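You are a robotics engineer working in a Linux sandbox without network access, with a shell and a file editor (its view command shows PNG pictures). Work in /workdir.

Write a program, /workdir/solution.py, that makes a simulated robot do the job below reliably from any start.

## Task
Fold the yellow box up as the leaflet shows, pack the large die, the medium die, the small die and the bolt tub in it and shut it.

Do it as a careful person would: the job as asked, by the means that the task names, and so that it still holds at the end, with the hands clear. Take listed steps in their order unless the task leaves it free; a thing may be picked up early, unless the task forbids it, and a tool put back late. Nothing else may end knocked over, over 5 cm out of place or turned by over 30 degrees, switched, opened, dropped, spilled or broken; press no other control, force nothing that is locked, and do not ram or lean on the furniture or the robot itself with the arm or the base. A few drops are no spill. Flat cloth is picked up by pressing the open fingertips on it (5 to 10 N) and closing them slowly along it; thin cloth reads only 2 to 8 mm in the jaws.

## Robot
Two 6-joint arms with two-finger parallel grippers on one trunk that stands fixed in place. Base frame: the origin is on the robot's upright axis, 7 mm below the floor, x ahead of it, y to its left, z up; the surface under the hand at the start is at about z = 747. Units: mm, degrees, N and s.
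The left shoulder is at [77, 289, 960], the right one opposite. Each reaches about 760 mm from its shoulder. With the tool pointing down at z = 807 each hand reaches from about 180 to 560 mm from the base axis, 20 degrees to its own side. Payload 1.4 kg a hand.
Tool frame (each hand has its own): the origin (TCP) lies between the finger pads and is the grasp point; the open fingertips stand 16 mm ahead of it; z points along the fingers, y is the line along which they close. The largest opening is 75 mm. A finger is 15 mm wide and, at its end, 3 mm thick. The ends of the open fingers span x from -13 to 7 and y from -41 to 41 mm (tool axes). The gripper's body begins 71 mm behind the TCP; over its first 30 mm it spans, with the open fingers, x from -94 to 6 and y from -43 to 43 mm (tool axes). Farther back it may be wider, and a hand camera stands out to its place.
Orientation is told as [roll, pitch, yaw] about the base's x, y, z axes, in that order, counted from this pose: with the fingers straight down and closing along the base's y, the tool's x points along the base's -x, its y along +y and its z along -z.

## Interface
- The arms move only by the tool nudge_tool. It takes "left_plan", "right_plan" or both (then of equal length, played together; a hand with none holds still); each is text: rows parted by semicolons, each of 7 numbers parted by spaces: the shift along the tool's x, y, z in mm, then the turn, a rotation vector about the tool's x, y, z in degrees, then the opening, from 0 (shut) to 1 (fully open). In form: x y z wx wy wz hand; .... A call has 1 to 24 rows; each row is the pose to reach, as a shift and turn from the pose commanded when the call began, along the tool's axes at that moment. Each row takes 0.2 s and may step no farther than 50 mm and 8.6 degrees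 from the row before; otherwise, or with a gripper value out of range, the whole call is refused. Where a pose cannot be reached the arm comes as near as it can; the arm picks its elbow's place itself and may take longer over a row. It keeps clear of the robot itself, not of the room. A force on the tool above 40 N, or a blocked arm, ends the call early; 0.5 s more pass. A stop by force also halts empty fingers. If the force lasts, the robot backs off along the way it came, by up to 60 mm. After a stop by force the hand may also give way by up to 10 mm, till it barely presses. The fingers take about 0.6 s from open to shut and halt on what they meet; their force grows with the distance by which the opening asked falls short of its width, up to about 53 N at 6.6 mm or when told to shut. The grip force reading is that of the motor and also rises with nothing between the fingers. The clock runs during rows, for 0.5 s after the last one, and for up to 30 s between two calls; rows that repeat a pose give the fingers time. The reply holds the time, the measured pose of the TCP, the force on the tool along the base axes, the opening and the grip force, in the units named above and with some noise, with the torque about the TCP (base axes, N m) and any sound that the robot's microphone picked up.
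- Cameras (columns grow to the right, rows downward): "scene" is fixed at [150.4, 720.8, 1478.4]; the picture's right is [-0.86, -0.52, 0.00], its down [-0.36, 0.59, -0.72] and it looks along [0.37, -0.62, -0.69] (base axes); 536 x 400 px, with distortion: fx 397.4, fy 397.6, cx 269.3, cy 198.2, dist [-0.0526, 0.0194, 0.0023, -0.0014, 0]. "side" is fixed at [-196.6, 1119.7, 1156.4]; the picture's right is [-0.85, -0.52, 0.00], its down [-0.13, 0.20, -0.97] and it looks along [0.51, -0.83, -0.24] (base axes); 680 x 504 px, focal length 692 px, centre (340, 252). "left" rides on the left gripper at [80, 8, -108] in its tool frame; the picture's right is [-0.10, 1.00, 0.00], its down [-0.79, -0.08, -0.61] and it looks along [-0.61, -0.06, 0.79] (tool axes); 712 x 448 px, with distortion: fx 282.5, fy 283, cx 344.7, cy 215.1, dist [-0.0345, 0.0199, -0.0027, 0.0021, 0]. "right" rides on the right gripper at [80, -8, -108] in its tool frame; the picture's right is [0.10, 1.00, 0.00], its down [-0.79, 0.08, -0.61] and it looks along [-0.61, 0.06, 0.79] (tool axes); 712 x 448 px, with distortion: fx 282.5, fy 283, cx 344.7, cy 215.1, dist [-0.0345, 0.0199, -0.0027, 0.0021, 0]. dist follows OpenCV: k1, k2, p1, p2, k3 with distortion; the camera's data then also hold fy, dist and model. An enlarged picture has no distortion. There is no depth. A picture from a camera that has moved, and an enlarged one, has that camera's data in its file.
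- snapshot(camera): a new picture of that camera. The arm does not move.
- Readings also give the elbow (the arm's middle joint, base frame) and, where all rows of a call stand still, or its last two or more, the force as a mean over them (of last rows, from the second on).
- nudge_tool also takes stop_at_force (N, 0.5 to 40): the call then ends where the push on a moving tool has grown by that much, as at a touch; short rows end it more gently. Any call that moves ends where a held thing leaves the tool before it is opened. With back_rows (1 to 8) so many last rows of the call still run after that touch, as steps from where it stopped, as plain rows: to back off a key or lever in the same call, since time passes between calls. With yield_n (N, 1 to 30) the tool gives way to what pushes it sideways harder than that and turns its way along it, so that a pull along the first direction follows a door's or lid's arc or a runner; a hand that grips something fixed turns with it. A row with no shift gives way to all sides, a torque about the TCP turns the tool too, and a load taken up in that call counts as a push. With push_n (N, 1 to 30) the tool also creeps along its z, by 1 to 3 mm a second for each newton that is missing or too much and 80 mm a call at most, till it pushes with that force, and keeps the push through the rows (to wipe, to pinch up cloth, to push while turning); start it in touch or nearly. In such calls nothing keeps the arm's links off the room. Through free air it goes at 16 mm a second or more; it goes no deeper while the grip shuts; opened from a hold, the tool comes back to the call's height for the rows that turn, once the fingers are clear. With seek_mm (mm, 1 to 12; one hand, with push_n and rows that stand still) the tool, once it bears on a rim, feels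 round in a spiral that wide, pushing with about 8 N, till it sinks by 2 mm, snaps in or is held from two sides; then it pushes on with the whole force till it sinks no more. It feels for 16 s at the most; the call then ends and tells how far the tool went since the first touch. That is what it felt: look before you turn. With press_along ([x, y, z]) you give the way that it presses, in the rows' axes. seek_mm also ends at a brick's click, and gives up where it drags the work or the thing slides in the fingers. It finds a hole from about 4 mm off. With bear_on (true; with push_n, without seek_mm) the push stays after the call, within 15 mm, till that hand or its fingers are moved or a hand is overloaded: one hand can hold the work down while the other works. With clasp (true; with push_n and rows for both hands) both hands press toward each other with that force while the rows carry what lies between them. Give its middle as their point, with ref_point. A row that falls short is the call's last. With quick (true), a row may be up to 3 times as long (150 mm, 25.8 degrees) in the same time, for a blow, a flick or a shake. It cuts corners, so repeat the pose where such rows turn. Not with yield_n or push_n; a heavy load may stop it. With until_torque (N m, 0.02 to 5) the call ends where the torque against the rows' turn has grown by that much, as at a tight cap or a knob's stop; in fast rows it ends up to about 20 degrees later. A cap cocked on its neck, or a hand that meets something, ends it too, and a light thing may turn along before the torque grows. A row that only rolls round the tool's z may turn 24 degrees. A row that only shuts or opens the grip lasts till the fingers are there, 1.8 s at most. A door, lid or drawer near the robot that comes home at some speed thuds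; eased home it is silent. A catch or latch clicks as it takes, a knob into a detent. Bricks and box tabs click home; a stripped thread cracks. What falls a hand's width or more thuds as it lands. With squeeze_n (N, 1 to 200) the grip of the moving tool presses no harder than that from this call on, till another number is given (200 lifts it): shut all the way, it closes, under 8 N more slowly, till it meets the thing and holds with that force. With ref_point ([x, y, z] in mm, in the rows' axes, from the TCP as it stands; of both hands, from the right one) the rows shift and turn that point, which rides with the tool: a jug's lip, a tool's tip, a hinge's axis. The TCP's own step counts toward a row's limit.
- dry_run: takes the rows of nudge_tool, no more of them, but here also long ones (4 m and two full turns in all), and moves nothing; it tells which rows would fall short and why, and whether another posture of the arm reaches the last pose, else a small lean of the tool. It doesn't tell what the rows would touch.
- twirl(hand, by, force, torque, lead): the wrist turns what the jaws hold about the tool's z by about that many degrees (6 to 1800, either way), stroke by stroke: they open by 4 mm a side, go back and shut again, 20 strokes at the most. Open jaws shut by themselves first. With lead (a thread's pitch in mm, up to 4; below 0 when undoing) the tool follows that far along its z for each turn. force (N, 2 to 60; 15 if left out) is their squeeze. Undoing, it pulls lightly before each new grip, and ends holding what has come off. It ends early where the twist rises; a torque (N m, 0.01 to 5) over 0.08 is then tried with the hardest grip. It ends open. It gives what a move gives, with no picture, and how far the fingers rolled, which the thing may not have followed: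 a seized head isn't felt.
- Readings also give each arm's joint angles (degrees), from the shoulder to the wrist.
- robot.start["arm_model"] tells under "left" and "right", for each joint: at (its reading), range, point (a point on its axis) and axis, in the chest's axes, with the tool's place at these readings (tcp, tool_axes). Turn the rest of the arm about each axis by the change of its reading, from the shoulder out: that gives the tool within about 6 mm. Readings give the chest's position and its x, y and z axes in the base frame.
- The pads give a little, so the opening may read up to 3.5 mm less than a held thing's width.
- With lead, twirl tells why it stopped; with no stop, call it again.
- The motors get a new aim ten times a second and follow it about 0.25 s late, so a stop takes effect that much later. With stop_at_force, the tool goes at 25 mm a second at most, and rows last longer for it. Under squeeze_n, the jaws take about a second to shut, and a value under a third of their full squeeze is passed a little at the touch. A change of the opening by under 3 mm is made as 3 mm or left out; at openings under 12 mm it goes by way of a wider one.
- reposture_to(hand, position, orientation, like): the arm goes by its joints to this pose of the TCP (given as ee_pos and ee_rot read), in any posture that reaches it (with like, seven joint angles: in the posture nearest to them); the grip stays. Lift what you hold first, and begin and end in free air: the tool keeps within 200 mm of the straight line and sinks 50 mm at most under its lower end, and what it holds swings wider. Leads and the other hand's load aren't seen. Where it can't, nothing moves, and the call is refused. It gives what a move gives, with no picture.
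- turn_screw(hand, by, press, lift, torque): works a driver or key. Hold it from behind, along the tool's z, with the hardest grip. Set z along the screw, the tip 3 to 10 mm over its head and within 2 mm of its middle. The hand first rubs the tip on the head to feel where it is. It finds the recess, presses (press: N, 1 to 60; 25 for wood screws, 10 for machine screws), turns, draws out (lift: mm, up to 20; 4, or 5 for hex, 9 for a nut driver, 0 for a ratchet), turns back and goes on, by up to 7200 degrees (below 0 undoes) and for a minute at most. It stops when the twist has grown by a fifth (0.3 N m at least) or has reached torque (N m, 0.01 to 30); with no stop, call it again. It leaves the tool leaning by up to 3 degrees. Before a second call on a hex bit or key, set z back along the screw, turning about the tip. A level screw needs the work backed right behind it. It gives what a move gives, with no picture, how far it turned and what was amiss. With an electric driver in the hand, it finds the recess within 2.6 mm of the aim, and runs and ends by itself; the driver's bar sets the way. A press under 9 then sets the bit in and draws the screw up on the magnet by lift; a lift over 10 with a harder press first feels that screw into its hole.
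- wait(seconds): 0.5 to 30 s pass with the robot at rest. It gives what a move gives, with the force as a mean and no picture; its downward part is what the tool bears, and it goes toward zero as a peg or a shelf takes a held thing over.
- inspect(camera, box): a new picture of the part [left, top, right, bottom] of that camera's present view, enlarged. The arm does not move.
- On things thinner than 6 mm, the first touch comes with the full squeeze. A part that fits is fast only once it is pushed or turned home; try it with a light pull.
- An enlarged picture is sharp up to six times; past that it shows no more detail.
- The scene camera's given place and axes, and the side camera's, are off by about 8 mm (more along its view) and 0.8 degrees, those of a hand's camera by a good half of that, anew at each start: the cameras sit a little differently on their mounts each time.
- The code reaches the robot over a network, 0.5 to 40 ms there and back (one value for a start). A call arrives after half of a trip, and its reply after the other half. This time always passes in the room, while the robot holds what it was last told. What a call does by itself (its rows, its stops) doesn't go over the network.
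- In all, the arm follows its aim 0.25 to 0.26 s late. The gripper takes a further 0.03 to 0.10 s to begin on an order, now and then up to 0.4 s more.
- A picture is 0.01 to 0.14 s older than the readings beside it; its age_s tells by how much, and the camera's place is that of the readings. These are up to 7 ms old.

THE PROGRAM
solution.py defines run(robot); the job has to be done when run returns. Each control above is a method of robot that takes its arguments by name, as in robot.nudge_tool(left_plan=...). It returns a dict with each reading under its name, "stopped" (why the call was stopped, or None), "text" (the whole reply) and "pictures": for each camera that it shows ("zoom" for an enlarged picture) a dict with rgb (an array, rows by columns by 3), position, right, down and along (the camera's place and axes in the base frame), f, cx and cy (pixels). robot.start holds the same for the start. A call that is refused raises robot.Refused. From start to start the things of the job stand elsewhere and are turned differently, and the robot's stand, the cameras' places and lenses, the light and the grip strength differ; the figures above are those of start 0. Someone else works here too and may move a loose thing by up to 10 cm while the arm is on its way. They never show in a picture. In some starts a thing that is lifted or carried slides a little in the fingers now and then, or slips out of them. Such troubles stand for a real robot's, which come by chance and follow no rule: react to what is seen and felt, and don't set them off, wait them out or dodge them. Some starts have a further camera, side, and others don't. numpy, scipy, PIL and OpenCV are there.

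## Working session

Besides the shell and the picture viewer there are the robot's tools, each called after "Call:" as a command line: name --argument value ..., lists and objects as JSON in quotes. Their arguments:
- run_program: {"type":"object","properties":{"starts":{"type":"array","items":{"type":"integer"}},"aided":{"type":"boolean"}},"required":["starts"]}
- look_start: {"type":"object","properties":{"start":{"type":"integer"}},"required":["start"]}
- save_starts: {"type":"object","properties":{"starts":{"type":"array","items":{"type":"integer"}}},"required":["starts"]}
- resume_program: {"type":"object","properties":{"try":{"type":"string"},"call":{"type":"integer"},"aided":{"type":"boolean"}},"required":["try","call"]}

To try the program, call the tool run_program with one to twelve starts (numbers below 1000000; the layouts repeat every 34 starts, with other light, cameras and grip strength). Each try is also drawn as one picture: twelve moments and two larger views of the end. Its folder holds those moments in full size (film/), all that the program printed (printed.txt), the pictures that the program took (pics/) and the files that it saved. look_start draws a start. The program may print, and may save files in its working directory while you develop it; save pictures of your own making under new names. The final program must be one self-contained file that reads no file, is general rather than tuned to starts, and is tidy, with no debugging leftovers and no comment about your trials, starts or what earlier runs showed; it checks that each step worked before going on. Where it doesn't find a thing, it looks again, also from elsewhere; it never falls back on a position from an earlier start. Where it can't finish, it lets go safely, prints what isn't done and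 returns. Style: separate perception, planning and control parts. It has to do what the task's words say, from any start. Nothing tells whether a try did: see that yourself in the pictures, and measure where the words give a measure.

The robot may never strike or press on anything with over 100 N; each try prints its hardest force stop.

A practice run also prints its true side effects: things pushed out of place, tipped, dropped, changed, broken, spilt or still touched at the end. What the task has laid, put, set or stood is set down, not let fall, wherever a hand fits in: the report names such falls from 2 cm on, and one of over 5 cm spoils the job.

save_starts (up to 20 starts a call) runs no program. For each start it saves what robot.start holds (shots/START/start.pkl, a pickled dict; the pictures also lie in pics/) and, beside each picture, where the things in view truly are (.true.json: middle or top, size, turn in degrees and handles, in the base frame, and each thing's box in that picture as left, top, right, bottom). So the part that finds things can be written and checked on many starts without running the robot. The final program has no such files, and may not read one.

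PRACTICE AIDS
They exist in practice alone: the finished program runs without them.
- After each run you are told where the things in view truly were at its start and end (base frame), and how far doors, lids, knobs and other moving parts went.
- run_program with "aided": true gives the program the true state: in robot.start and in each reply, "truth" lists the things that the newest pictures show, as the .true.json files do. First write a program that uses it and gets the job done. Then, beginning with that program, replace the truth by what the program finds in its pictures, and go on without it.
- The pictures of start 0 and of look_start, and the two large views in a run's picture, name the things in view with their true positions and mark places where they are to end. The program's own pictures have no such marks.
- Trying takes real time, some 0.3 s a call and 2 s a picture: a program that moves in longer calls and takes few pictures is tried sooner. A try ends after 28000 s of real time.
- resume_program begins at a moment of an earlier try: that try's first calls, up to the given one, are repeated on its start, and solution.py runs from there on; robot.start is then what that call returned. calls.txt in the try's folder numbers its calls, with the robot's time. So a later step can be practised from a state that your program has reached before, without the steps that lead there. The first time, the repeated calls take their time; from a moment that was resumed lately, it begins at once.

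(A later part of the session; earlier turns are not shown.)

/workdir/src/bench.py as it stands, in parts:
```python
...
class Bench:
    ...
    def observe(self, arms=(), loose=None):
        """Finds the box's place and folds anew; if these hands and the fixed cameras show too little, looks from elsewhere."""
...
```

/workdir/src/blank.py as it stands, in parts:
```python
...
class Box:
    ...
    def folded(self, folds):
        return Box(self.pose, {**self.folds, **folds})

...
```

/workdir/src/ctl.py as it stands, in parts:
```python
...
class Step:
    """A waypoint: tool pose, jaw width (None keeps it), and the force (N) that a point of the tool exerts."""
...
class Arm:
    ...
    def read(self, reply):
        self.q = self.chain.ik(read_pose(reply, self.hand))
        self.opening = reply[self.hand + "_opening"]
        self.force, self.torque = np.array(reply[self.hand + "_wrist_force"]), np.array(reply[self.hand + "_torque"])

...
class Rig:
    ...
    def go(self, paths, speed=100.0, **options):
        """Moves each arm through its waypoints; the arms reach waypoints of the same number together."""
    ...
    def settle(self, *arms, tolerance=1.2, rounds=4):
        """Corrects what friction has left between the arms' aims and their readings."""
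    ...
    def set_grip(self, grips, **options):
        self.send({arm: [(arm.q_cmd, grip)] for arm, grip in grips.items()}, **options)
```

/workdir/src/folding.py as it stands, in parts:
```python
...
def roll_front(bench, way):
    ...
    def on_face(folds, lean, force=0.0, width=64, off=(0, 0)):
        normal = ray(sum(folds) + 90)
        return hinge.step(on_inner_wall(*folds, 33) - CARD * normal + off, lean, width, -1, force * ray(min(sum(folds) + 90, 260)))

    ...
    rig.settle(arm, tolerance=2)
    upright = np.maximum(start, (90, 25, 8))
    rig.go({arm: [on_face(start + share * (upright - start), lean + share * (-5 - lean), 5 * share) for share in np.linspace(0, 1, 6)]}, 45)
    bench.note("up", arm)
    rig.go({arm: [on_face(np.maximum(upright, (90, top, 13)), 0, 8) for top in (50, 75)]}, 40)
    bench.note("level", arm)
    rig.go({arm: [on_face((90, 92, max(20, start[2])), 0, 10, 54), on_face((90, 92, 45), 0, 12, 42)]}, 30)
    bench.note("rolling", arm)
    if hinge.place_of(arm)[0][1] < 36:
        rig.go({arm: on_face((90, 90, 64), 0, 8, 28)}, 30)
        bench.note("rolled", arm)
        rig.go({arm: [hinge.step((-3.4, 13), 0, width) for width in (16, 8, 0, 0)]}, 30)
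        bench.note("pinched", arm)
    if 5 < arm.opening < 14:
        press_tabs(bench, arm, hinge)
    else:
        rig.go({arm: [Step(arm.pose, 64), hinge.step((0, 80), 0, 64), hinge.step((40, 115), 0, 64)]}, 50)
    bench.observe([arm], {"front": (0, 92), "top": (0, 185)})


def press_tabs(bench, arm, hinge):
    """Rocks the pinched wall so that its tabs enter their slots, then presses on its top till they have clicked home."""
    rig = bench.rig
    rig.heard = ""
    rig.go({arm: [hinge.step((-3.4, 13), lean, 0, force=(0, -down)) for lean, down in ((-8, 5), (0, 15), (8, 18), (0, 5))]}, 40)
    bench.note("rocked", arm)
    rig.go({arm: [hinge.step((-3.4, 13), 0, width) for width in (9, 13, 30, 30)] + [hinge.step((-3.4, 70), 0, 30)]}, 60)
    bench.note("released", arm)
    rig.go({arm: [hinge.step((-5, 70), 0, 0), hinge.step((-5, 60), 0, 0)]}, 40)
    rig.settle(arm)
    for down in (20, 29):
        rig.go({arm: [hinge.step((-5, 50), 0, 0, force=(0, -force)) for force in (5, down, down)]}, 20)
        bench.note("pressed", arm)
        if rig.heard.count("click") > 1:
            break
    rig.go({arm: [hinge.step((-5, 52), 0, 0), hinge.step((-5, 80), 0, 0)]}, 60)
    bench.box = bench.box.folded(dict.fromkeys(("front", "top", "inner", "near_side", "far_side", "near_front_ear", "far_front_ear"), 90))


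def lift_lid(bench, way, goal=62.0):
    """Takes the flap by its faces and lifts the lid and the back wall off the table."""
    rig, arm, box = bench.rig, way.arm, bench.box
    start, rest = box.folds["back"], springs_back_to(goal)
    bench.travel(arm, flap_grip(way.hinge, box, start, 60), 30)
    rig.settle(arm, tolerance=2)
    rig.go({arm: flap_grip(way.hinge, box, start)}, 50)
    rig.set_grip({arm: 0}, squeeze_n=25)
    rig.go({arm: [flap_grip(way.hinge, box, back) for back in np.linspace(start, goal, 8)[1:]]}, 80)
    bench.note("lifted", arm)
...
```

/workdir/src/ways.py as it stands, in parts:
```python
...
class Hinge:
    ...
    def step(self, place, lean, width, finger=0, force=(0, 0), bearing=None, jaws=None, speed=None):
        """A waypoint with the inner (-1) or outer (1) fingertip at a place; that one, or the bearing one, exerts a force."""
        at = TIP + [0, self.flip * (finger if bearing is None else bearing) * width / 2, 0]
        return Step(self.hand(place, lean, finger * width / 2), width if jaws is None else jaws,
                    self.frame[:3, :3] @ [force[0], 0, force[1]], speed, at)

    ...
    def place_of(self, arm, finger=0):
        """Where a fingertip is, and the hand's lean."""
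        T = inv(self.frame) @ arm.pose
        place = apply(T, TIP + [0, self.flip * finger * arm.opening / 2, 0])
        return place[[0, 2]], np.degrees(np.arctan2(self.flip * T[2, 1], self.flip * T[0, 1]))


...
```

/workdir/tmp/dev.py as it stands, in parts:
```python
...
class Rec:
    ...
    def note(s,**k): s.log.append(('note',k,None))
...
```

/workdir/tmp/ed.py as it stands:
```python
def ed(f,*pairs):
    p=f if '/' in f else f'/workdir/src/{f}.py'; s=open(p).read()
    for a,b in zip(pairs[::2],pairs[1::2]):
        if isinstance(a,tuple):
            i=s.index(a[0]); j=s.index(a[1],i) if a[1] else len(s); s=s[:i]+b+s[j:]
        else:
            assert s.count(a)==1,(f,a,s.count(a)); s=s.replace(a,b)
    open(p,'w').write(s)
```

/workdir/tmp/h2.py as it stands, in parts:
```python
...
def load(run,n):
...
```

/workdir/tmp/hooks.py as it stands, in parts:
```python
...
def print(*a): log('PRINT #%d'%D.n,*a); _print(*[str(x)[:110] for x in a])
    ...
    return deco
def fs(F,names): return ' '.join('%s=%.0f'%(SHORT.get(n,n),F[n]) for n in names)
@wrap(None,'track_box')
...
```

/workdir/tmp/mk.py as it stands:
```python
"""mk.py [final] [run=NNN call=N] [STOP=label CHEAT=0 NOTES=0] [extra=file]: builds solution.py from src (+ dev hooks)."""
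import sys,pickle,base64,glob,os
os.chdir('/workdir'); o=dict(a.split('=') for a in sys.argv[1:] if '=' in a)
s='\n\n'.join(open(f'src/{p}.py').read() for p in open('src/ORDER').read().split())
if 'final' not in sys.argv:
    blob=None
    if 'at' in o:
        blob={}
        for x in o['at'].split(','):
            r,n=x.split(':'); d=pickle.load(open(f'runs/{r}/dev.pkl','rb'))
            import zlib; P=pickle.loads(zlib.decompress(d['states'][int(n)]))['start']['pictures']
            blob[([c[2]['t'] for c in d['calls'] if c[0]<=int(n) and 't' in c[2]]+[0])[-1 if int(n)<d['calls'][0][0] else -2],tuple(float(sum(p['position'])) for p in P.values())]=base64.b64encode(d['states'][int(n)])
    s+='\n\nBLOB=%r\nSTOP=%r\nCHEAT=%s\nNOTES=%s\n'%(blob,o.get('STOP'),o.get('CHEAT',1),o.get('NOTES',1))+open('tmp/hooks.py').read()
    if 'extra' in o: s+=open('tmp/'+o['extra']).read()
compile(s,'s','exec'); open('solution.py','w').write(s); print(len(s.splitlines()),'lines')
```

```bash
cd /workdir && sed -n 1,215p src/ways.py
```

```text
LENGTHS = {"near_side": 48.2, "far_side": 48.2, "near_wing": 40.1, "far_wing": 40.1, "flap": 40.0}
WALL, TOP, INNER, LID = 48.1, 6.8, 46.3, 133.1
PIN_FORCE = 22.0
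SLANTS = (0, -10, 10, -20, 20)
EAR_GOALS = {"front": 164.0, "back": 174.0}


def ray(degrees):
    return np.array([cosd(degrees), sind(degrees)])


class Way:
    """A way for an arm to do a move: tool poses in the box frame that it has to reach, and places that it presses on."""

    def __init__(self, arm, keys=(), opening=JAWS, cost=0.0, presses=((0, 0, 0),), **details):
        self.arm, self.keys, self.opening, self.cost, self.presses = arm, np.array(keys), opening, cost, np.array(presses)
        self.__dict__.update(details)


class Hinge:
    """The plane across a crease, with places as (outward, up) from the crease, and a hand whose jaws close in it."""

    def __init__(self, name, along, flip, slant, box=Box(np.eye(4))):
        parent, point, axis, _ = PANELS[name]
        axis = np.array([*axis, 0.0])
        axes = np.array([np.cross([0, 0, 1], axis), -axis, [0, 0, 1]]).T
        self.frame = box.panels[parent] @ pose(axes, [*point, CARD / 2] + np.abs(axis) * along)
        self.name, self.along, self.flip, self.slant = name, along, flip, slant

    def on(self, box):
        return Hinge(self.name, self.along, self.flip, self.slant, box)

    def hand(self, place, lean, outward=0.0):
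        """The tool pose that leans inward so much and has the point so far outward of its fingertips' middle at a place."""
        closing = np.array([cosd(lean), 0, sind(lean)])
        y, z = self.flip * closing, rot(closing, self.slant) @ [closing[2], 0, -closing[0]]
        tips = np.array([place[0], 0, place[1] + 6 * abs(sind(self.slant))]) - outward * closing
        return self.frame @ poses_of(np.array([np.cross(y, z), y, z]).T, tips)

    def step(self, place, lean, width, finger=0, force=(0, 0), bearing=None, jaws=None, speed=None):
        """A waypoint with the inner (-1) or outer (1) fingertip at a place; that one, or the bearing one, exerts a force."""
        at = TIP + [0, self.flip * (finger if bearing is None else bearing) * width / 2, 0]
        return Step(self.hand(place, lean, finger * width / 2), width if jaws is None else jaws,
                    self.frame[:3, :3] @ [force[0], 0, force[1]], speed, at)

    def point(self, outward):
        return apply(self.frame, (outward, 0, 0))

    def place_of(self, arm, finger=0):
        """Where a fingertip is, and the hand's lean."""
        T = inv(self.frame) @ arm.pose
        place = apply(T, TIP + [0, self.flip * finger * arm.opening / 2, 0])
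        return place[[0, 2]], np.degrees(np.arctan2(self.flip * T[2, 1], self.flip * T[0, 1]))


def hinges(name, alongs, slants):
    """The hinges at these places along a crease, the first being the best, each with its cost."""
    return [(Hinge(name, along, flip, slant), abs(along - alongs[0]) / 100 + (slant / 15) ** 2)
            for along, flip, slant in product(alongs, (1, -1), slants)]


class Move:
    """The ways to do one move, and where the other hand may pin the box meanwhile, with the shapes that the box takes."""

    def __init__(self, ways, pins=(), shapes=({},)):
        self.ways, self.pins, self.shapes = ways, pins, shapes


def scraping(box, way, touched):
    """Cost of the hand's coming near standing panels other than those that it is to touch."""
    hand = hand_balls(way.opening, way.arm.hand)
    return shortfall(box.clearance((placed(box.pose @ way.keys, hand[:, :3]), hand[:, 3]), touched).min(), 18, 6)


def bending(arms, name):
    length = LENGTHS[name]
    keys = [((-15, 50), 0, -37), ((-15, 0), -7, -37), ((-20, 0), 35, -30), ((-length - 5, 0), 35, -30)]
    alongs = (200, 184, 216) if "wing" in name else (0, -40, 40)
    return Move([Way(arm, [hinge.hand(*key) for key in keys], JAWS, cost, [hinge.point(-20), hinge.point(length + 4)], hinge=hinge)
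                 for hinge, cost in hinges(name, alongs, SLANTS) for arm in arms])


def springs_back_to(angle):
    return 0.61 * angle - 8


def ear_grip(name, side, angle, heading, flip):
    """The tool pose in the box frame with the jaws round an ear from above; they may be turned farther than the ear."""
    wall = PANELS[name][0]
    across, along = np.sign(PANELS[wall][1][0]), np.sign(PANELS[name][1][1])
    x, z = np.array([0, flip * along, 0]), np.array([-across, 0, 0])
    ear, jaws = panel_poses({wall: side, name: angle})[name], panel_poses({wall: 89, name: max(angle, heading)})[name]
    return poses_of(jaws[:3, :3] @ np.array([x, np.cross(z, x), z]).T, apply(ear, (across * 114.5, along * 109, CARD / 2)),
                    TIP - [3, 0, 0])


def ear_turning(arms, name, start, goal):
    ways = []
    for flip, lead in product((1, -1), (0, 24, 48)):
        first = ear_grip(name, 76, start, start + lead, flip)
        keys = [above(first, 45), first] + [ear_grip(name, 89, angle, 0, flip) for angle in np.arange(goal, start + lead, -24)]
        ways += [Way(arm, keys, 20, (lead / 40) ** 2, flip=flip, lead=lead, goal=goal) for arm in arms]
    return Move(ways, [(x, y, 0) for x in (-55, 0, 55) for y in (-152, 0, 160, 225)])


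def ear_plans(arms, name, start):
    """An ear is turned in one go, or in two with a new grip between them."""
    last = EAR_GOALS[name.split("_")[1]]
    return [[ear_turning(arms, name, start, last)]] + [
        [ear_turning(arms, name, start, goal), ear_turning(arms, name, springs_back_to(goal), last)]
        for goal in (102, 126, 150) if springs_back_to(goal) > start + 12]


FRONT_PINS = [(x, y, cost) for x in (-45, 0, 45) for y, cost in ((15, 0), (42, 0.4), (100, 6))] + [(0, 58, 1.2)]


def front_raising(arm):
    keys = [((112, 50), -13, 12), ((110, 0), -13, 12), ((-6, 81), -12, 12), ((52, 25), -10), ((80, 85), -12, 12)]
    return Move([Way(arm, [hinge.hand(*key) for key in keys], 24, cost, [hinge.point(0), hinge.point(105)], hinge=hinge)
                 for hinge, cost in hinges("front", (0, -15, 15), SLANTS)], FRONT_PINS)


def front_rolling(arm):
    keys = [((70, 60), -20, -32), ((75, 90), -20, -32), ((-38, 55), 0, -32), ((-3, 13), -8), ((-3, 13), 8), ((-3, 70), 0)]
    return Move([Way(arm, [hinge.hand(*key) for key in keys], 60, 2 * cost, hinge=hinge)
                 for hinge, cost in hinges("front", (0, -20, 20), SLANTS)], FRONT_PINS, [{"front": 90, "top": 70}])


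def flap_grip(hinge, box, back, height=22):
    """The tool pose that holds the flap by its faces with the back wall raised so far; the flap gives a little."""
    flap = box.folds["flap"] - back / 3
    return hinge.on(box.folded({"back": back})).hand(height * ray(flap), flap - 90)


def lid_lifting(arms):
    box = Box(np.eye(4), {"flap": 58})
    ways = [Way(arm, [flap_grip(hinge, box, *key) for key in ((0, 60), (0, 22), (30, 22), (62, 22), (25, 70))], 30, cost, hinge=hinge)
            for hinge, cost in hinges("flap", (0, -40, 40), (0, -12, 12, -24, 24)) for arm in arms]
    return Move(ways, [(x, y, 0) for x in (-45, 0, 45) for y in (-35, -10)], [{"back": 62, "lid": 20}])


def under_lid(back, lid, along):
    """The place on the lid's outer face so far from its crease, seen from the back wall's crease."""
    return WALL * ray(back) + along * ray(back + lid) - CARD / 2 * ray(back + lid + 90)


def lid_pushing(arm):
    keys = [((200, 130), -40), (under_lid(25, 0, 130), -40), (under_lid(55, 15, 110), -40), (under_lid(90, 25, 105), -40)]
    ways = [Way(arm, [hinge.hand(*key) for key in keys], 0, cost, hinge=hinge)
            for hinge, cost in hinges("back", (0, -35, 35), (0, -12, 12, -24, 24))]
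    return Move(ways, [(x, y, 0) for x in (-45, 0, 45) for y in (-30, -10)], [{"back": 90, "lid": lid} for lid in (0, 25)])


def lid_lowering(arm):
    keys = [((160, 105), -40), ((170, 150), -40), (under_lid(70, 15, 105), -40), (under_lid(90, 66, 95), -35), (under_lid(90, 92, 100), -35)]
    return Move([Way(arm, [hinge.hand(*key) for key in keys], 0, cost, hinge=hinge)
                 for hinge, cost in hinges("back", (0, -25, 25), (0, -12, 12, -24, 24))])


def flap_tucking(arm):
    return Move([Way(arm, [hinge.hand(place, -40) for place in ((58, 100), (-22, 72), (-14, 56))], 0, cost, hinge=hinge)
                 for hinge, cost in hinges("front", (0, -25, 25), (0, -12, 12, -24, 24))])


HAND_CORNERS = np.array([[80, 0, -120, 17], [-80, -40, -65, 18], [-80, 40, -65, 18], [-10, -50, -50, 12], [-10, 50, -50, 12],
                         [0, -38, 12, 4], [0, 38, 12, 4], [-43, 0, -175, 28]], float)


def carrying(arms, box):
    """Ways to take the box elsewhere: by a standing wall or, while it has none, by drawing it along under the fingertips."""
    ways = []
    walls = ["front"] if box.folds["front"] > 80 else []
    for name in walls + [side for side in ("near_side", "far_side") if box.folds[side] > 60]:
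        wall = box.folds[name]
        for (hinge, cost), arm in product(hinges(name, (0, -35, 35), (0, -15, 15, -30, 30)), arms):
            keys = [hinge.hand(height * ray(wall) - [3.4 * (name == "front"), 0], wall - 90) for height in (24, 70)]
            ways.append(Way(arm, keys, 35, cost / 2, grips=True))
            ways[-1].cost += scraping(box, ways[-1], [*carried_by(name), "near_front_ear", "far_front_ear"] if name == "front" else [name])
    return Move(ways or [Way(arm, [poses_of(R, (0, 40, height)) for height in (CARD, 50)], 60, (tilt / 20) ** 2, grips=False)
                         for R, tilt in zip(ATTITUDES, TILTS) if abs(R[2, 1]) < 0.01 and tilt <= 30 for arm in arms])


def placed(poses, points):
    """These points as each of the poses carries them."""
    return np.asarray(points) @ np.swapaxes(poses[..., :3, :3], -1, -2) + poses[..., None, :3, 3]


def rough_cost(room, arm, poses):
    """Cost of tool poses, with only the hand's corners checked for room."""
    corners = placed(poses, HAND_CORNERS[:, :3]), HAND_CORNERS[:, 3]
    return strain(arm, arm.angles(poses)) + shortfall(trunk_clearance(corners), 24, 10) + shortfall(room.clearance(corners), 16, 7)


class Estimates:
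    """Quick estimates of what the ways to do a move cost with the box at each of many poses."""

    def __init__(self, room, box_poses):
        self.room, self.box_poses, self.known = room, box_poses, {}

    def of_pose(self, arm, key):
        label = (arm.hand, key.round(2).tobytes())
        if label not in self.known:
            self.known[label] = rough_cost(self.room, arm, self.box_poses @ key)
        return self.known[label]

    def of_way(self, way):
        overhang = np.minimum(shortfall(self.room.support(placed(self.box_poses, way.presses)), 18, 8), [60, 4][:len(way.presses)])
        return way.cost + np.max([self.of_pose(way.arm, key) for key in way.keys], 0) + overhang.sum(1)

    def of_move(self, move):
        return np.array([self.of_way(way) for way in move.ways])

    def of_task(self, plans):
        return np.min([sum(self.of_move(move).min(0) + 0.5 for move in plan) for plan in plans], 0)
```

```bash
cd /workdir && cat > tmp/e.py <<'EOF'
exec(open('tmp/ed.py').read())
ed('folding', '''        rig.go({arm: [hinge.step((-3.4, 13), 0, width) for width in (16, 8, 0, 0)]}, 30)
''','''        rig.go({arm: [hinge.step((-3.4, 30), 0, width) for width in (20, 14, 8, 0, 0)]}, 30)
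''',
('''    rig.go({arm: [hinge.step((-3.4, 13), lean, 0, force''','''    rig.go({arm: [hinge.step((-5, 70), 0, 0), hinge'''),
'''    for squeeze in (20, 15, 11):
        rig.go({arm: [hinge.step((-3.4, 22), 0, 0, force=(0, -down)) for down in (22, 22, 22)]}, 40, squeeze_n=squeeze)
        bench.note("slid %d" % squeeze, arm)
    rig.go({arm: hinge.step((-3.4, hinge.place_of(arm)[0][1]), 0, 0)}, 40)
    bench.note("eased", arm)
    rig.go({arm: [Step(arm.aim, width) for width in (9, 13, 30, 30)] + [hinge.step((-3.4, 70), 0, 30)]}, 60, squeeze_n=200)
    bench.note("released", arm)
''')
EOF
python3 tmp/e.py; sed -i "s/def fs(F,names): return ' '.join('%s=%.0f'/def fs(F,names): return ' '.join('%s=%.0f'/" tmp/hooks.py; grep -n "def press_tabs" -A24 src/folding.py; cat src/job.py | sed -n 1,110p; python3 tmp/mk.py at=111_start21:530 STOP=flap
```

```text
144:def press_tabs(bench, arm, hinge):
145-    """Rocks the pinched wall so that its tabs enter their slots, then presses on its top till they have clicked home."""
146-    rig = bench.rig
147-    rig.heard = ""
148-    for squeeze in (20, 15, 11):
149-        rig.go({arm: [hinge.step((-3.4, 22), 0, 0, force=(0, -down)) for down in (22, 22, 22)]}, 40, squeeze_n=squeeze)
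150-        bench.note("slid %d" % squeeze, arm)
151-    rig.go({arm: hinge.step((-3.4, hinge.place_of(arm)[0][1]), 0, 0)}, 40)
152-    bench.note("eased", arm)
153-    rig.go({arm: [Step(arm.aim, width) for width in (9, 13, 30, 30)] + [hinge.step((-3.4, 70), 0, 30)]}, 60, squeeze_n=200)
154-    bench.note("released", arm)
155-    rig.go({arm: [hinge.step((-5, 70), 0, 0), hinge.step((-5, 60), 0, 0)]}, 40)
156-    rig.settle(arm)
157-    for down in (20, 29):
158-        rig.go({arm: [hinge.step((-5, 50), 0, 0, force=(0, -force)) for force in (5, down, down)]}, 20)
159-        bench.note("pressed", arm)
160-        if rig.heard.count("click") > 1:
161-            break
162-    rig.go({arm: [hinge.step((-5, 52), 0, 0), hinge.step((-5, 80), 0, 0)]}, 60)
163-    bench.box = bench.box.folded(dict.fromkeys(("front", "top", "inner", "near_side", "far_side", "near_front_ear", "far_front_ear"), 90))
164-
165-
166-def lift_lid(bench, way, goal=62.0):
167-    """Takes the flap by its faces and lifts the lid and the back wall off the table."""
168-    rig, arm, box = bench.rig, way.arm, bench.box
COST_LIMITS = (7, 15, 40)


class Task:
    """One step of the job: the least angles that it has to leave, the plans by which it can be done, and the move that does it.

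    The tasks that it needs have to be still in order whenever it is begun."""

    def __init__(self, label, least, plans, act, tries, needs=()):
        self.label, self.least, self.plans, self.act, self.tries, self.needs = label, least, plans, act, tries, needs
        self.leeway = 0

    def done(self, folds):
        """A crease that has been folded far enough, or as far as it will go, may sag a little."""
        lack = max(angle - folds[name] for name, angle in self.least.items())
        if lack < 0 or not self.tries:
            self.leeway = 4 if self.tries else 9
        return lack < self.leeway


def folding_stages(bench):
    """The leaflet's steps in their order; the tasks within a stage may be done in any order."""
    arms, rig = bench.rig.arms, bench.rig

    def task(label, least, move, act, tries, needs=()):
        return Task(label, least, lambda folds: [[move]], partial(act, bench), tries, needs)

    def crease(name, goal, enough):
        return task(name, {name: enough}, bending(arms, name), partial(bend, goal=goal), 12)

    def ear(name, enough):
        return Task(name, {name: enough}, lambda folds: ear_plans(arms, name, folds[name]), partial(turn_ear, bench, name=name), 7)

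    front_ears = [ear("near_front_ear", 77), ear("far_front_ear", 77)]
    back_ears = [ear("near_back_ear", 85), ear("far_back_ear", 85)]
    return [
        [crease("near_side", 168, 81), crease("far_side", 168, 81)],
        front_ears + back_ears,
        [task("front", {"front": 25}, front_raising(rig.right), raise_front, 7, front_ears)],
        [task("roll", {"front": 84, "roll": 165}, front_rolling(rig.right), roll_front, 3, front_ears)],
        [crease("near_wing", 180, 90), crease("far_wing", 180, 90), crease("flap", 108, 50)],
        [task("lid", {"back": 14}, lid_lifting(arms), lift_lid, 2, back_ears)],
        [task("back", {"back": 34}, lid_pushing(rig.left), push_lid_up, 2)],
    ]


def perform(bench, task, way, pin):
    """Does one move, with the other hand pinning the box or out of the way."""
    helper = bench.other(way.arm)
    task.tries -= 1
    if pin is None:
        bench.make_way(way.arm, bench.box.pose @ way.keys)
    else:
        bench.pin(helper, bench.box.pose @ pin)
        bench.observe()
    task.act(way)
    bench.unpin()


def bring_in_reach(bench, choices, later=()):
    """Of some tasks, each given by its plans, the number of the easiest with its way and pin, if one is in reach.

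    Otherwise the box is shifted or an item cleared out of its way, and None is given."""
    room, arms = bench.room, bench.rig.arms
    options = [(k, *best_start(room, bench.box, plans, arms)) for k, plans in enumerate(choices)]
    *best, cost = min(options, key=lambda option: option[-1])
    for limit in COST_LIMITS:
        if cost < limit:
            return best
        if berth := best_berth(room, bench.box, arms, choices, later, limit):
            return relocate(bench, *berth)
        if limit > COST_LIMITS[0] and (item := item_in_the_way(room, bench.box, arms, choices, limit)):
            return set_aside(bench, item)
    raise GiveUp("the box cannot be brought within reach")


def persist(bench, step, tries):
    """Repeats a step till it tells that nothing is left to do; after a hindrance the hands let go and all is looked at anew."""
    hindered = False
    for _ in range(tries):
        try:
            if hindered:
                bench.let_go()
                bench.examine()
                bench.find(bench.room.items)
            hindered = False
            if step():
                return True
        except Hindered as trouble:
            print("Trying again:", trouble)
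            hindered = True
    return False


def fold_next(bench, stage, later):
    """Does one move for the easiest open task of a stage; tells whether the cameras show none to be open."""
    if len(stage) > 1 and all(task.done(bench.box.folds) for task in stage):
        bench.examine()
    folds = bench.box.folds
    left = [task for task in stage if not task.done(folds)]
    if undone := [need for task in left for need in task.needs if not need.done(folds)]:
        left, later = undone, left + later
    for task in left:
        if not task.tries:
            raise GiveUp(f"the {task.label} does not fold")
    if left and (easiest := bring_in_reach(bench, *([task.plans(folds) for task in tasks] for tasks in (left, later)))):
        perform(bench, left[easiest[0]], *easiest[1:])
    return not left


2428 lines
```

Call:
resume_program --try "111_start21" --call 530 --aided true

```text
start 21: the program ran to its end; ended at 1113 s after 50 calls; force stops 0; side effects: none; picture: runs/112_start21/film.png
truly, at the start (base frame, mm): yellow box middle [431.0, 101.0, 747.0], turned 10.0 degrees; large die middle [468.0, -178.0, 762.0], turned -132.0 degrees; yellow box inside top [431.0, 102.0, 748.0], turned 10.0 degrees; medium die middle [274.0, -77.0, 760.0], turned 166.0 degrees; small die middle [359.0, -219.0, 759.0], turned 170.0 degrees; bolt tub middle [445.0, -95.0, 761.0], turned 6.0 degrees; yellow box left side middle [322.0, 82.0, 747.0], turned to 0.0 degrees (shut 90.0, open 0.0); yellow box left back ear middle [306.0, 176.0, 747.0], turned to 0.0 degrees (shut 90.0, open 0.0); yellow box left front ear middle [339.0, -14.0, 747.0], turned to -0.0 degrees (shut 90.0, open 0.0); yellow box back wall middle [415.0, 195.0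, 747.0], turned to -0.0 degrees (shut 90.0, open 0.0); yellow box front wall middle [448.0, 6.0, 747.0], turned to -0.0 degrees (shut 90.0, open 0.0); yellow box wall top middle [452.0, -21.0, 747.0], turned to -0.0 degrees (shut 90.0, open 0.0); yellow box left lid wing middle [300.0, 270.0, 747.0], turned to 0.0 degrees (shut 90.0, open 0.0); yellow box inner wall middle [457.0, -47.0, 747.0], turned to 0.0 degrees (shut 90.0, open 0.0); yellow box lid middle [399.0, 284.0, 747.0], turned to -0.0 degrees (shut 90.0, open 0.0); yellow box right side middle [540.0, 120.0, 747.0], turned to 0.0 degrees (shut 90.0, open 0.0)
truly, at the end (base frame, mm): yellow box middle [407.0, 124.0, 747.0], turned -28.0 degrees; large die middle [468.0, -178.0, 762.0], turned -132.0 degrees; yellow box inside top [407.0, 125.0, 748.0], turned -28.0 degrees; medium die middle [274.0, -77.0, 760.0], turned 166.0 degrees; small die middle [359.0, -219.0, 759.0], turned 170.0 degrees; bolt tub middle [445.0, -95.0, 761.0], turned 6.0 degrees; yellow box right side middle [484.0, 83.0, 771.0], turned to 88.8 degrees (shut 90.0, open 0.0); yellow box right back ear middle [491.0, 155.0, 771.0], turned to 92.5 degrees (shut 90.0, open 0.0); yellow box wall top middle [375.0, 63.0, 796.0], turned to 80.5 degrees (shut 90.0, open 0.0); yellow box right front ear middle [426.0, 36.0, 772.0], turned to 89.6 degrees (shut 90.0, open 0.0); yellow box inner wall middle [377.0, 67.0, 772.0], turned to 98.5 degrees (shut 90.0, open 0.0); yellow box front wall middle [373.0, 60.0, 771.0], turned to 89.5 degrees (shut 90.0, open 0.0); yellow box back wall middle [451.0, 209.0, 747.0], turned to 0.0 degrees (shut 90.0, open 0.0); yellow box left back ear middle [385.0, 212.0, 771.0], turned to 90.6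 degrees (shut 90.0, open 0.0); yellow box left side middle [330.0, 164.0, 771.0], turned to 88.8 degrees (shut 90.0, open 0.0); yellow box left front ear middle [324.0, 90.0, 772.0], turned to 89.6 degrees (shut 90.0, open 0.0)
truly, parts that move: yellow box left side turns from 90 (shut) to 0 (open) degrees: 0 at the start, 0 to 89.3 on the way, 88.8 at the end; yellow box left back ear turns from 90 (shut) to 0 (open) degrees: 0 at the start, 0 to 90.6 on the way, 90.6 at the end; yellow box left front ear turns from 90 (shut) to 0 (open) degrees: -0 at the start, -0 to 97.7 on the way, 89.6 at the end; yellow box back wall turns from 90 (shut) to 0 (open) degrees: -0 at the start, -0 to 0.8 on the way, 0 at the end; yellow box front wall turns from 90 (shut) to 0 (open) degrees: -0 at the start, -0.3 to 91.1 on the way, 89.5 at the end; yellow box wall top turns from 90 (shut) to 0 (open) degrees: -0 at the start, -0 to 91.3 on the way, 80.5 at the end; yellow box left lid wing turns from 90 (shut) to 0 (open) degrees: 0 at the start, 0 to 0 on the way, 0 at the end; yellow box inner wall turns from 90 (shut) to 0 (open) degrees: 0 at the start, -1.5 to 110.7 on the way, 98.5 at the end
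```

```bash
cd /workdir && python3 tmp/lg.py 112 | cut -c1-200 | head -30
```

```text
== 112_start21 
#532 roll r:
   up#541 tip [ -0.8 -78.9  75.4] dev [-0.8  1.8 -5.1] op 63.8 front=90 top=42 inner=5 nfe=96 ffe=96
   level#543 tip [ -1.6 -68.7  51.7] dev [-1.6 -4.9 -2.5] op 63.8 front=91 top=54 inner=42 ns=84 nfe=98 fs=84 ffe=98
   rolling#545 tip [ -2.8 -60.1   3.3] dev [ -2.8   0.9 -25. ] op 41.8 front=88 top=89 inner=57 ns=89 nfe=90 fs=89 ffe=90
   rolled#547 tip [ -1.8 -59.2   3.9] dev [ -1.8   2.4 -18.4] op 28.6 front=89 top=91 inner=64 ns=89 nfe=90 fs=89 ffe=90
   pinched#549 tip [  1.7 -70.2  11.5] dev [  1.7  -2.2 -21. ] op 8.4 front=90 top=69 inner=111 back=1 ns=88 nfe=90 fs=89 ffe=90
   slid 20#551 tip [ -2.4 -74.5  -0.3] dev [ -2.4  -6.4 -24.8] op 8.8 front=90 top=72 inner=108 ns=88 nfe=90 fs=89 ffe=90
   slid 15#553 tip [ -2.5 -74.5  -0.6] dev [ -2.4  -6.5 -25.1] op 8.8 front=90 top=74 inner=106 ns=88 nfe=90 fs=89 ffe=90
   slid 11#555 tip [ -2.5 -74.5  -0.8] dev [ -2.4  -6.5 -25.3] op 9.0 front=90 top=76 inner=104 ns=89 nfe=90 fs=89 ffe=90
   eased#557 tip [  1.1 -69.5   4.4] dev [ 1.1 -1.4  4.1] op 9.0 front=90 top=77 inner=104 ns=89 nfe=90 fs=89 ffe=90
   released#559 tip [  1.8 -74.6  66.3] dev [ 1.8 -6.5 -6.2] op 29.9 front=90 top=76 inner=102 ns=89 nfe=90 fs=89 ffe=90
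   [565] click, click 
   pressed#565 tip [ -3.3 -72.4  46.6] dev [-3.3 -5.9 -5.9] op 0.0 front=90 top=80 inner=98 ns=89 nfe=90 fs=89 ffe=90 85,173 [#570 top=80(seen 168) inner=98(seen 5)] 89,170 [#580 top=80(seen 17) inner
  examined#580 front=89 top=80 inner=98 ns=89 nfe=90 nbe=90 fs=89 ffe=92 fbe=92
END #580 t=1113 wall 153
```

```bash
cd /workdir && cat > tmp/ff.py <<'EOF'
import sys,pickle
d=pickle.load(open(f'runs/{sys.argv[1]}/dev.pkl','rb')); h=sys.argv[4] if len(sys.argv)>4 else 'right'
print(' | '.join('%d op%.1f ff%.1f Fz%.0f'%(n,r[h+'_opening'],r[h+'_finger_force'],r[h+'_wrist_force'][2]) for n,k,r in d['calls'] if int(sys.argv[2])<=n<=int(sys.argv[3]) and k=='nudge_tool'))
EOF
python3 tmp/ff.py 111_start21 538 567; echo; python3 tmp/ff.py 112_start21 536 567; echo; python3 tmp/ff.py 111_start21 583 590
```

```text
538 op63.8 ff0.0 Fz2 | 539 op63.8 ff0.0 Fz1 | 540 op63.8 ff0.0 Fz1 | 541 op63.8 ff0.1 Fz2 | 542 op63.8 ff0.1 Fz1 | 543 op63.8 ff0.1 Fz0 | 545 op63.8 ff0.0 Fz8 | 547 op41.8 ff0.6 Fz11 | 549 op27.5 ff5.7 Fz3 | 550 op27.5 ff5.4 Fz7 | 552 op8.4 ff58.1 Fz-2 | 554 op9.5 ff58.4 Fz15 | 555 op8.4 ff57.7 Fz2 | 557 op29.9 ff0.0 Fz-2 | 559 op0.0 ff44.5 Fz4 | 560 op0.0 ff44.2 Fz2 | 561 op0.0 ff44.2 Fz1 | 562 op0.0 ff44.5 Fz1 | 563 op0.0 ff44.8 Fz1 | 564 op0.0 ff44.5 Fz23 | 566 op0.0 ff44.5 Fz31

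538 op63.8 ff0.0 Fz-1 | 539 op63.8 ff0.1 Fz2 | 540 op63.8 ff0.0 Fz-3 | 541 op63.8 ff0.1 Fz1 | 543 op63.8 ff0.0 Fz9 | 545 op41.8 ff0.4 Fz9 | 547 op28.6 ff8.4 Fz8 | 549 op8.4 ff58.0 Fz-7 | 551 op8.8 ff20.5 Fz19 | 553 op8.8 ff17.6 Fz19 | 555 op9.0 ff12.0 Fz18 | 557 op9.0 ff12.0 Fz8 | 559 op29.9 ff0.1 Fz-2 | 561 op0.0 ff44.6 Fz2 | 562 op0.0 ff44.4 Fz-1 | 563 op0.0 ff44.5 Fz-0 | 564 op0.0 ff44.5 Fz-2 | 565 op0.0 ff43.8 Fz26 | 567 op0.0 ff44.4 Fz-2

583 op62.9 ff0.1 Fz2 | 584 op62.9 ff0.0 Fz1 | 585 op62.9 ff0.2 Fz6 | 587 op62.7 ff0.1 Fz17 | 589 op41.8 ff0.1 Fz18
```

```bash
cd /workdir && cat > tmp/e.py <<'EOF'
exec(open('tmp/ed.py').read())
ed('ctl','''        self.opening = reply[self.hand + "_opening"]
''','''        self.opening, self.squeeze = reply[self.hand + "_opening"], reply[self.hand + "_finger_force"]
''')
ed('folding', ('''    if hinge.place_of(arm)[0][1] < 36:''','''def lift_lid('''),
'''    if hinge.place_of(arm)[0][1] < 36:
        rig.go({arm: on_face((90, 90, 64), 0, 8, 28)}, 30)
        bench.note("rolled", arm)
    if arm.opening < 33 and hook_tabs(bench, arm, hinge):
        press_tabs(bench, arm, hinge)
    else:
        rig.go({arm: [Step(arm.pose, 64), hinge.step((0, 80), 0, 64), hinge.step((40, 115), 0, 64)]}, 50)
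    bench.observe([arm], {"front": (0, 92), "top": (0, 185)})


def hook_tabs(bench, arm, hinge):
    """Pinches the double wall, then strokes down it with a light grip so that the tabs drop into their slots.

    They have caught when the wall no longer springs against the parted jaws."""
    rig = bench.rig
    for lean in (0, -12, -12):
        rig.go({arm: [hinge.step((-3.4, 28), lean, width) for width in (20, 14, 8, 0, 0)] + [hinge.step((-3.4, 20), 0, 0)]}, 30)
        bench.note("pinched", arm)
        if not 5 < arm.opening < 14:
            break
        rig.go({arm: [hinge.step((-3.4, 15), 0, 0, force=(0, -down)) for down in (0, 0, 0, 14, 14, 14)]}, 40, squeeze_n=11)
        bench.note("slid", arm)
        rig.go({arm: [hinge.step((-3.4, 8), 0, width) for width in (0, 9, 13, 22, 22)]}, 40)
        rig.set_grip({arm: arm.grip}, squeeze_n=200)
        bench.note("parted %.1f" % arm.squeeze, arm)
        if arm.squeeze < 2.5:
            return True
    return False


def press_tabs(bench, arm, hinge):
    """Presses on the top of the double wall till its tabs are home."""
    rig = bench.rig
    rig.go({arm: [hinge.step((-3.4, 12), 0, 32), hinge.step((-3.4, 72), 0, 32)] + [hinge.step((-6, z), 0, 4) for z in (72, 72, 60)]}, 60)
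    rig.settle(arm)
    for down in (20, 26, 32):
        rig.go({arm: [hinge.step((-6, 50), 0, 4, force=(0, -force)) for force in (down, down)]}, 20)
        bench.note("pressed %.0f" % arm.force[2], arm)
    rig.go({arm: [hinge.step((-6, 52), 0, 4), hinge.step((-6, 80), 0, 4)]}, 60)
    bench.box = bench.box.folded(dict.fromkeys(("front", "top", "inner", "near_side", "far_side", "near_front_ear", "far_front_ear"), 90))


''')
EOF
python3 tmp/e.py; python3 tmp/mk.py at=111_start21:530 STOP=lid; cat src/bench.py
```

```text
2436 lines
SEARCH_RADIUS = 830.0


class Eyes:
    """Takes pictures, with each camera where the calibration puts it and the arms masked."""

    def __init__(self, rig):
        self.rig = rig
        self.fixed = {name: picture for name, picture in rig.robot.start["pictures"].items() if name in ("scene", "side")}
        self.corrections = dict.fromkeys(sorted(self.fixed), np.eye(4))

    def masked(self, view):
        for arm in self.rig.arms:
            centres, radii = arm_balls(arm, arm.q, arm.opening)
            view.hide(centres, radii + 8)
        return view

    def from_hand(self, arm):
        view = View(self.rig.robot.snapshot(camera=arm.hand)["pictures"][arm.hand])
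        arm.q = arm.chain.ik(view.pose @ inv(arm.stated_mount))
        view.pose, view.spread = arm.pose @ arm.mount, np.repeat([0.4, 1.5], 3)
        return self.masked(view)

    def from_room(self, camera, points=None):
        """A fixed camera's view, enlarged round the points if some are given."""
        if points is None:
            view = View(self.rig.robot.snapshot(camera=camera)["pictures"][camera])
        else:
            whole = View(self.fixed[camera])
            whole.pose = self.corrections[camera] @ whole.pose
            pixels, size = whole.project(points), np.array([whole.width, whole.height])
            corners = np.r_[np.clip(pixels.min(0) - 14, 0, size - 60), np.clip(pixels.max(0) + 14, 60, size)]
            view = View(self.rig.robot.inspect(camera=camera, box=[int(v) for v in corners])["pictures"]["zoom"])
        view.pose = self.corrections[camera] @ view.pose
        return self.masked(view)

    def from_around(self, points):
        return [self.from_room(camera, points) for camera in self.corrections]


class Bench:
    """The robot with what it knows of the room and the box: it looks, and takes the hands about without collisions."""

    def __init__(self, robot):
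        self.rig = Rig(robot)
        self.eyes = Eyes(self.rig)
        self.room = self.box = None
        self.rests, self.pinning = {}, None

    def other(self, arm):
        return self.rig.right if arm is self.rig.left else self.rig.left

    def travel(self, arm, goal, width=None, weight=0.0):
        """Takes a hand, and what it holds if that has a weight (N), through free air to a pose."""
        grip = arm.grip if width is None else width / JAWS
        if arm.solve(goal)[1] > 6:
            raise Hindered(f"the {arm.hand} hand does not reach its place")
        rows, lack = route(self.room, self.box, arm, self.other(arm), goal, max(arm.opening, grip * JAWS), 15 * (weight > 0))
        if lack > 14:
            raise Hindered(f"the {arm.hand} hand has no free way")
        grips = np.linspace(arm.grip, grip, len(rows) + 1)[1:]
        self.rig.play({arm: [(q, g, np.eye(6)[2] * weight) for q, g in zip(rows, grips)]}, **({} if weight else {"squeeze_n": 200}))
        if not arm.anchored and not weight:
            self.rig.anchor(arm, rows[-1])

    def park(self, arm):
        if gap(arm.aim, self.rests[arm.hand])[0] > 30:
            self.travel(arm, self.rests[arm.hand], JAWS)

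    def make_way(self, arm, poses):
        """Parks the other arm if it is in the way of these poses."""
        other, poses = self.other(arm), np.concatenate([poses, above(poses, 70)])
        if arm_clearance(other, other.q_aim, other.opening, arm, arm.angles(poses), JAWS) < 110:
            self.park(other)

    def pin(self, arm, T):
        """Presses the box to the table with shut fingers."""
        self.make_way(arm, T[None])
        self.travel(arm, T @ pose(p=(0, 0, -60)), 0)
        self.rig.go({arm: T @ pose(p=(0, 0, -12))}, 120)
        self.rig.settle(arm, tolerance=3)
        self.pinning = arm
        self.rig.go({arm: [T, Step(T, force=(0, 0, -PIN_FORCE))]}, 25)

    def unpin(self):
        if self.pinning:
            arm, self.pinning = self.pinning, None
            self.rig.go({arm: [arm.aim, above(arm.aim, 8), above(arm.aim, 8) @ pose(p=(0, 0, -60))]}, 120)

    def let_go(self):
        """Opens the jaws a little and lifts both hands clear of whatever they touch."""
        for arm in sorted(self.rig.arms, key=lambda arm: arm is self.pinning):
            grip = min(arm.opening + 16, JAWS) / JAWS
            with suppress(Hindered):
                self.rig.play({arm: [(arm.q, grip, np.zeros(6))] * 3}, squeeze_n=200)
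            for away in (0, 30, 60):
                with suppress(Hindered):
                    start = pose(p=(away, arm.side * away, 25 + away)) @ arm.pose
                    rows = np.linspace(arm.q, raised(arm, start, self.room.level + 125), 3 if away else 8)[1:]
                    self.rig.play({arm: [(q, grip, np.zeros(6)) for q in rows]})
                    break
        self.pinning = None

    def observe(self, arms=(), loose=None):
        """Finds the box's place and folds anew; if these hands and the fixed cameras show too little, looks from elsewhere."""
        loose, expected = loose or {}, self.box
        views = [self.eyes.from_hand(arm) for arm in arms] + self.eyes.from_around(self.box.points())
        self.box = track_box(expected, views, loose)
        if any(is_missing(self.box, views, name) for name in list(loose)[-1:]):
            self.box = expected.moved(self.box.pose)
            self.examine(loose, views)

    def examine(self, loose=None, views=()):
        """Looks the box over with each hand's camera in turn."""
        self.unpin()
        views = list(views)
        for arm in self.rig.arms:
            self.park(self.other(arm))
            views.append(self.look_at(arm, self.box.points()[::23]))
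        views += self.eyes.from_around(self.box.points())
        self.box = review_folds(track_box(self.box, views, loose or {}), views)

    def look_at(self, arm, points, rank=0):
        """A view of some points from a good place for the hand's camera; a higher rank gives a less good one."""
        postures = lookouts(self.room, self.box, arm, self.other(arm), points)
        if not len(postures):
            raise Hindered(f"the {arm.hand} hand has no place to look from")
        self.travel(arm, arm.pose_at(postures[min(rank, len(postures) - 1)]), JAWS)
        return self.eyes.from_hand(arm)

    def find(self, items):
        """Finds items anew: the right hand looks from one place after another till it has seen each close by."""
        arm, places = self.rig.right, self.room.places(-60)
        places = places[np.linalg.norm(places - arm.chain.points[0], axis=1) < SEARCH_RADIUS]
        places[:, 2] += CARD * (panel_at(apply(inv(self.box.pose), places)[:, :2]) == 0)
        unseen, close = places[self.room.support(places) > 0][::23], []
        self.park(self.rig.left)
        far = self.eyes.from_around(unseen)
        for look in range(9):
            found = find_items(items, places, far + close, self.box)
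            sure = {item: place for item, place in found.items() if item_scores(item, place[None], close, self.box, 3)[0] > ITEM_SEEN}
            for item in items:
                item.place = found.get(item)
            if len(sure) == len(items):
                return
            doubtful = np.array([place for item, place in found.items() if item not in sure])
            close.append(self.look_at(arm, doubtful if len(doubtful) and look % 3 < 2 else unseen, 12 * look))
            left = ~close[-1].sees(unseen) | (np.linalg.norm(unseen - close[-1].pose[:3, 3], axis=1) > 380)
            unseen = unseen[left] if left.any() else unseen
        raise GiveUp("the " + " and the ".join(item.name for item in items if item not in sure) + " cannot be found")

    def look_round(self, arm, sightings):
        """Calibrates an arm and its camera by looking at the flat blank from many sides; gives the views."""
        self.park(self.other(arm))
        postures = lookouts(self.room, self.box, arm, self.other(arm), self.box.points()[::23])
        views, close_ups = [], []
        for choice in (postures, postures[1::3], postures[2::3]):
            for q in spread_out(choice, 7, arm.q):
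                self.travel(arm, arm.chain.fk(q), JAWS)
                close_ups.append(View(self.rig.robot.inspect(camera=arm.hand, box=FINGERTIP_WINDOW)["pictures"]["zoom"]))
                view = self.eyes.from_hand(arm)
                if locate_camera(view, self.box, [4.0, 25.0]):
                    views.append(view)
                    sightings.append((arm, arm.q, inv(self.box.pose) @ view.pose))
                    self.box = Box(calibrate_arms(sightings, self.box.pose)[0])
            if len(views) >= 5 and calibrate_mount(arm, close_ups):
                self.box = Box(calibrate_arms(sightings, self.box.pose)[0])
                return views
        raise GiveUp(f"the {arm.hand} hand's camera does not find the flat box")

    def survey(self):
        """Finds the flat blank, calibrates the arms and the cameras on it, and maps the table."""
        rig, eyes = self.rig, self.eyes
        scene = eyes.masked(View(eyes.fixed["scene"]))
        self.box = fit_box(Box(search_blank(scene, ROUGH_LEVEL)[0]), [scene], (12, 8, 5, 4), 20, {})[0]
        self.room = map_room([scene], self.box)
        places = [np.array(eyes.fixed[camera]["position"]) for camera in eyes.corrections]
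        for arm in rig.arms:
            rig.anchor(arm)
            self.rests[arm.hand] = resting_pose(self.room, self.box, arm, places)
        sightings, views = [], []
        for arm in rig.arms:
            views += self.look_round(arm, sightings)
        self.park(rig.right)
        for view, sighting in zip(views, sightings):
            view.pose = self.box.pose @ sighting[2]
        for camera in list(eyes.corrections):
            view = eyes.from_room(camera, self.box.points())
            stated = view.pose
            if locate_camera(view, self.box, [1.0, 8.0]):
                eyes.corrections[camera] = view.pose @ inv(stated)
                views.append(eyes.from_room(camera))
            else:
                del eyes.corrections[camera]
        self.room = map_room(views, self.box)
        self.room.items = [Item(name) for name in ITEM_PROFILES]
        self.find(self.room.items)
```

Call:
resume_program --try "111_start21" --call 530 --aided true

```text
start 21: the program ran to its end; ended at 1179 s after 93 calls; force stops 0; side effects: none; picture: runs/113_start21/film.png
truly, at the start (base frame, mm): yellow box middle [431.0, 101.0, 747.0], turned 10.0 degrees; large die middle [468.0, -178.0, 762.0], turned -132.0 degrees; yellow box inside top [431.0, 102.0, 748.0], turned 10.0 degrees; medium die middle [274.0, -77.0, 760.0], turned 166.0 degrees; small die middle [359.0, -219.0, 759.0], turned 170.0 degrees; bolt tub middle [445.0, -95.0, 761.0], turned 6.0 degrees; yellow box left side middle [322.0, 82.0, 747.0], turned to 0.0 degrees (shut 90.0, open 0.0); yellow box left back ear middle [306.0, 176.0, 747.0], turned to 0.0 degrees (shut 90.0, open 0.0); yellow box left front ear middle [339.0, -14.0, 747.0], turned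 to -0.0 degrees (shut 90.0, open 0.0); yellow box back wall middle [415.0, 195.0, 747.0], turned to -0.0 degrees (shut 90.0, open 0.0); yellow box front wall middle [448.0, 6.0, 747.0], turned to -0.0 degrees (shut 90.0, open 0.0); yellow box wall top middle [452.0, -21.0, 747.0], turned to -0.0 degrees (shut 90.0, open 0.0); yellow box left lid wing middle [300.0, 270.0, 747.0], turned to 0.0 degrees (shut 90.0, open 0.0); yellow box inner wall middle [457.0, -47.0, 747.0], turned to 0.0 degrees (shut 90.0, open 0.0); yellow box lid middle [399.0, 284.0, 747.0], turned to -0.0 degrees (shut 90.0, open 0.0); yellow box right side middle [540.0, 120.0, 747.0], turned to 0.0 degrees (shut 90.0, open 0.0)
truly, at the end (base frame, mm): yellow box middle [407.0, 123.0, 747.0], turned -28.0 degrees; large die middle [468.0, -178.0, 762.0], turned -132.0 degrees; yellow box inside top [407.0, 125.0, 748.0], turned -28.0 degrees; medium die middle [274.0, -77.0, 760.0], turned 166.0 degrees; small die middle [359.0, -219.0, 759.0], turned 170.0 degrees; bolt tub middle [445.0, -95.0, 761.0], turned 6.0 degrees; yellow box left lid wing middle [406.0, 338.0, 747.0], turned to 0.0 degrees (shut 90.0, open 0.0); yellow box left back ear middle [383.0, 212.0, 774.0], turned to 90.5 degrees (shut 90.0, open 0.0); yellow box lid middle [493.0, 288.0, 747.0], turned to -0.0 degrees (shut 90.0, open 0.0); yellow box lid flap middle [533.0, 365.0, 747.0], turned to 0.1 degrees (shut 90.0, open 0.0); yellow box left side middle [328.0, 165.0, 771.0], turned to 84.1 degrees (shut 90.0, open 0.0); yellow box back wall middle [451.0, 208.0, 747.0], turned to 0.0 degrees (shut 90.0, open 0.0); yellow box right back ear middle [492.0, 154.0, 773.0], turned to 92.5 degrees (shut 90.0, open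 0.0); caddy middle [486.0, 637.0, 758.0], turned -95.0 degrees; yellow box right lid wing middle [583.0, 245.0, 747.0], turned to 0.1 degrees (shut 90.0, open 0.0); yellow box left front ear middle [321.0, 89.0, 774.0], turned to 86.5 degrees (shut 90.0, open 0.0)
truly, parts that move: yellow box left side turns from 90 (shut) to 0 (open) degrees: 0 at the start, 0 to 92.2 on the way, 84.1 at the end; yellow box left back ear turns from 90 (shut) to 0 (open) degrees: 0 at the start, 0 to 90.6 on the way, 90.5 at the end; yellow box left front ear turns from 90 (shut) to 0 (open) degrees: -0 at the start, -0 to 117.8 on the way, 86.5 at the end; yellow box back wall turns from 90 (shut) to 0 (open) degrees: -0 at the start, -0 to -0 on the way, 0 at the end; yellow box front wall turns from 90 (shut) to 0 (open) degrees: -0 at the start, -0 to 91.1 on the way, 51.3 at the end; yellow box wall top turns from 90 (shut) to 0 (open) degrees: -0 at the start, -0 to 79.2 on the way, 41.9 at the end; yellow box left lid wing turns from 90 (shut) to 0 (open) degrees: 0 at the start, 0 to 0 on the way, 0 at the end; yellow box inner wall turns from 90 (shut) to 0 (open) degrees: 0 at the start, 0 to 108.5 on the way, 63 at the end
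Not done: the roll does not fold
```

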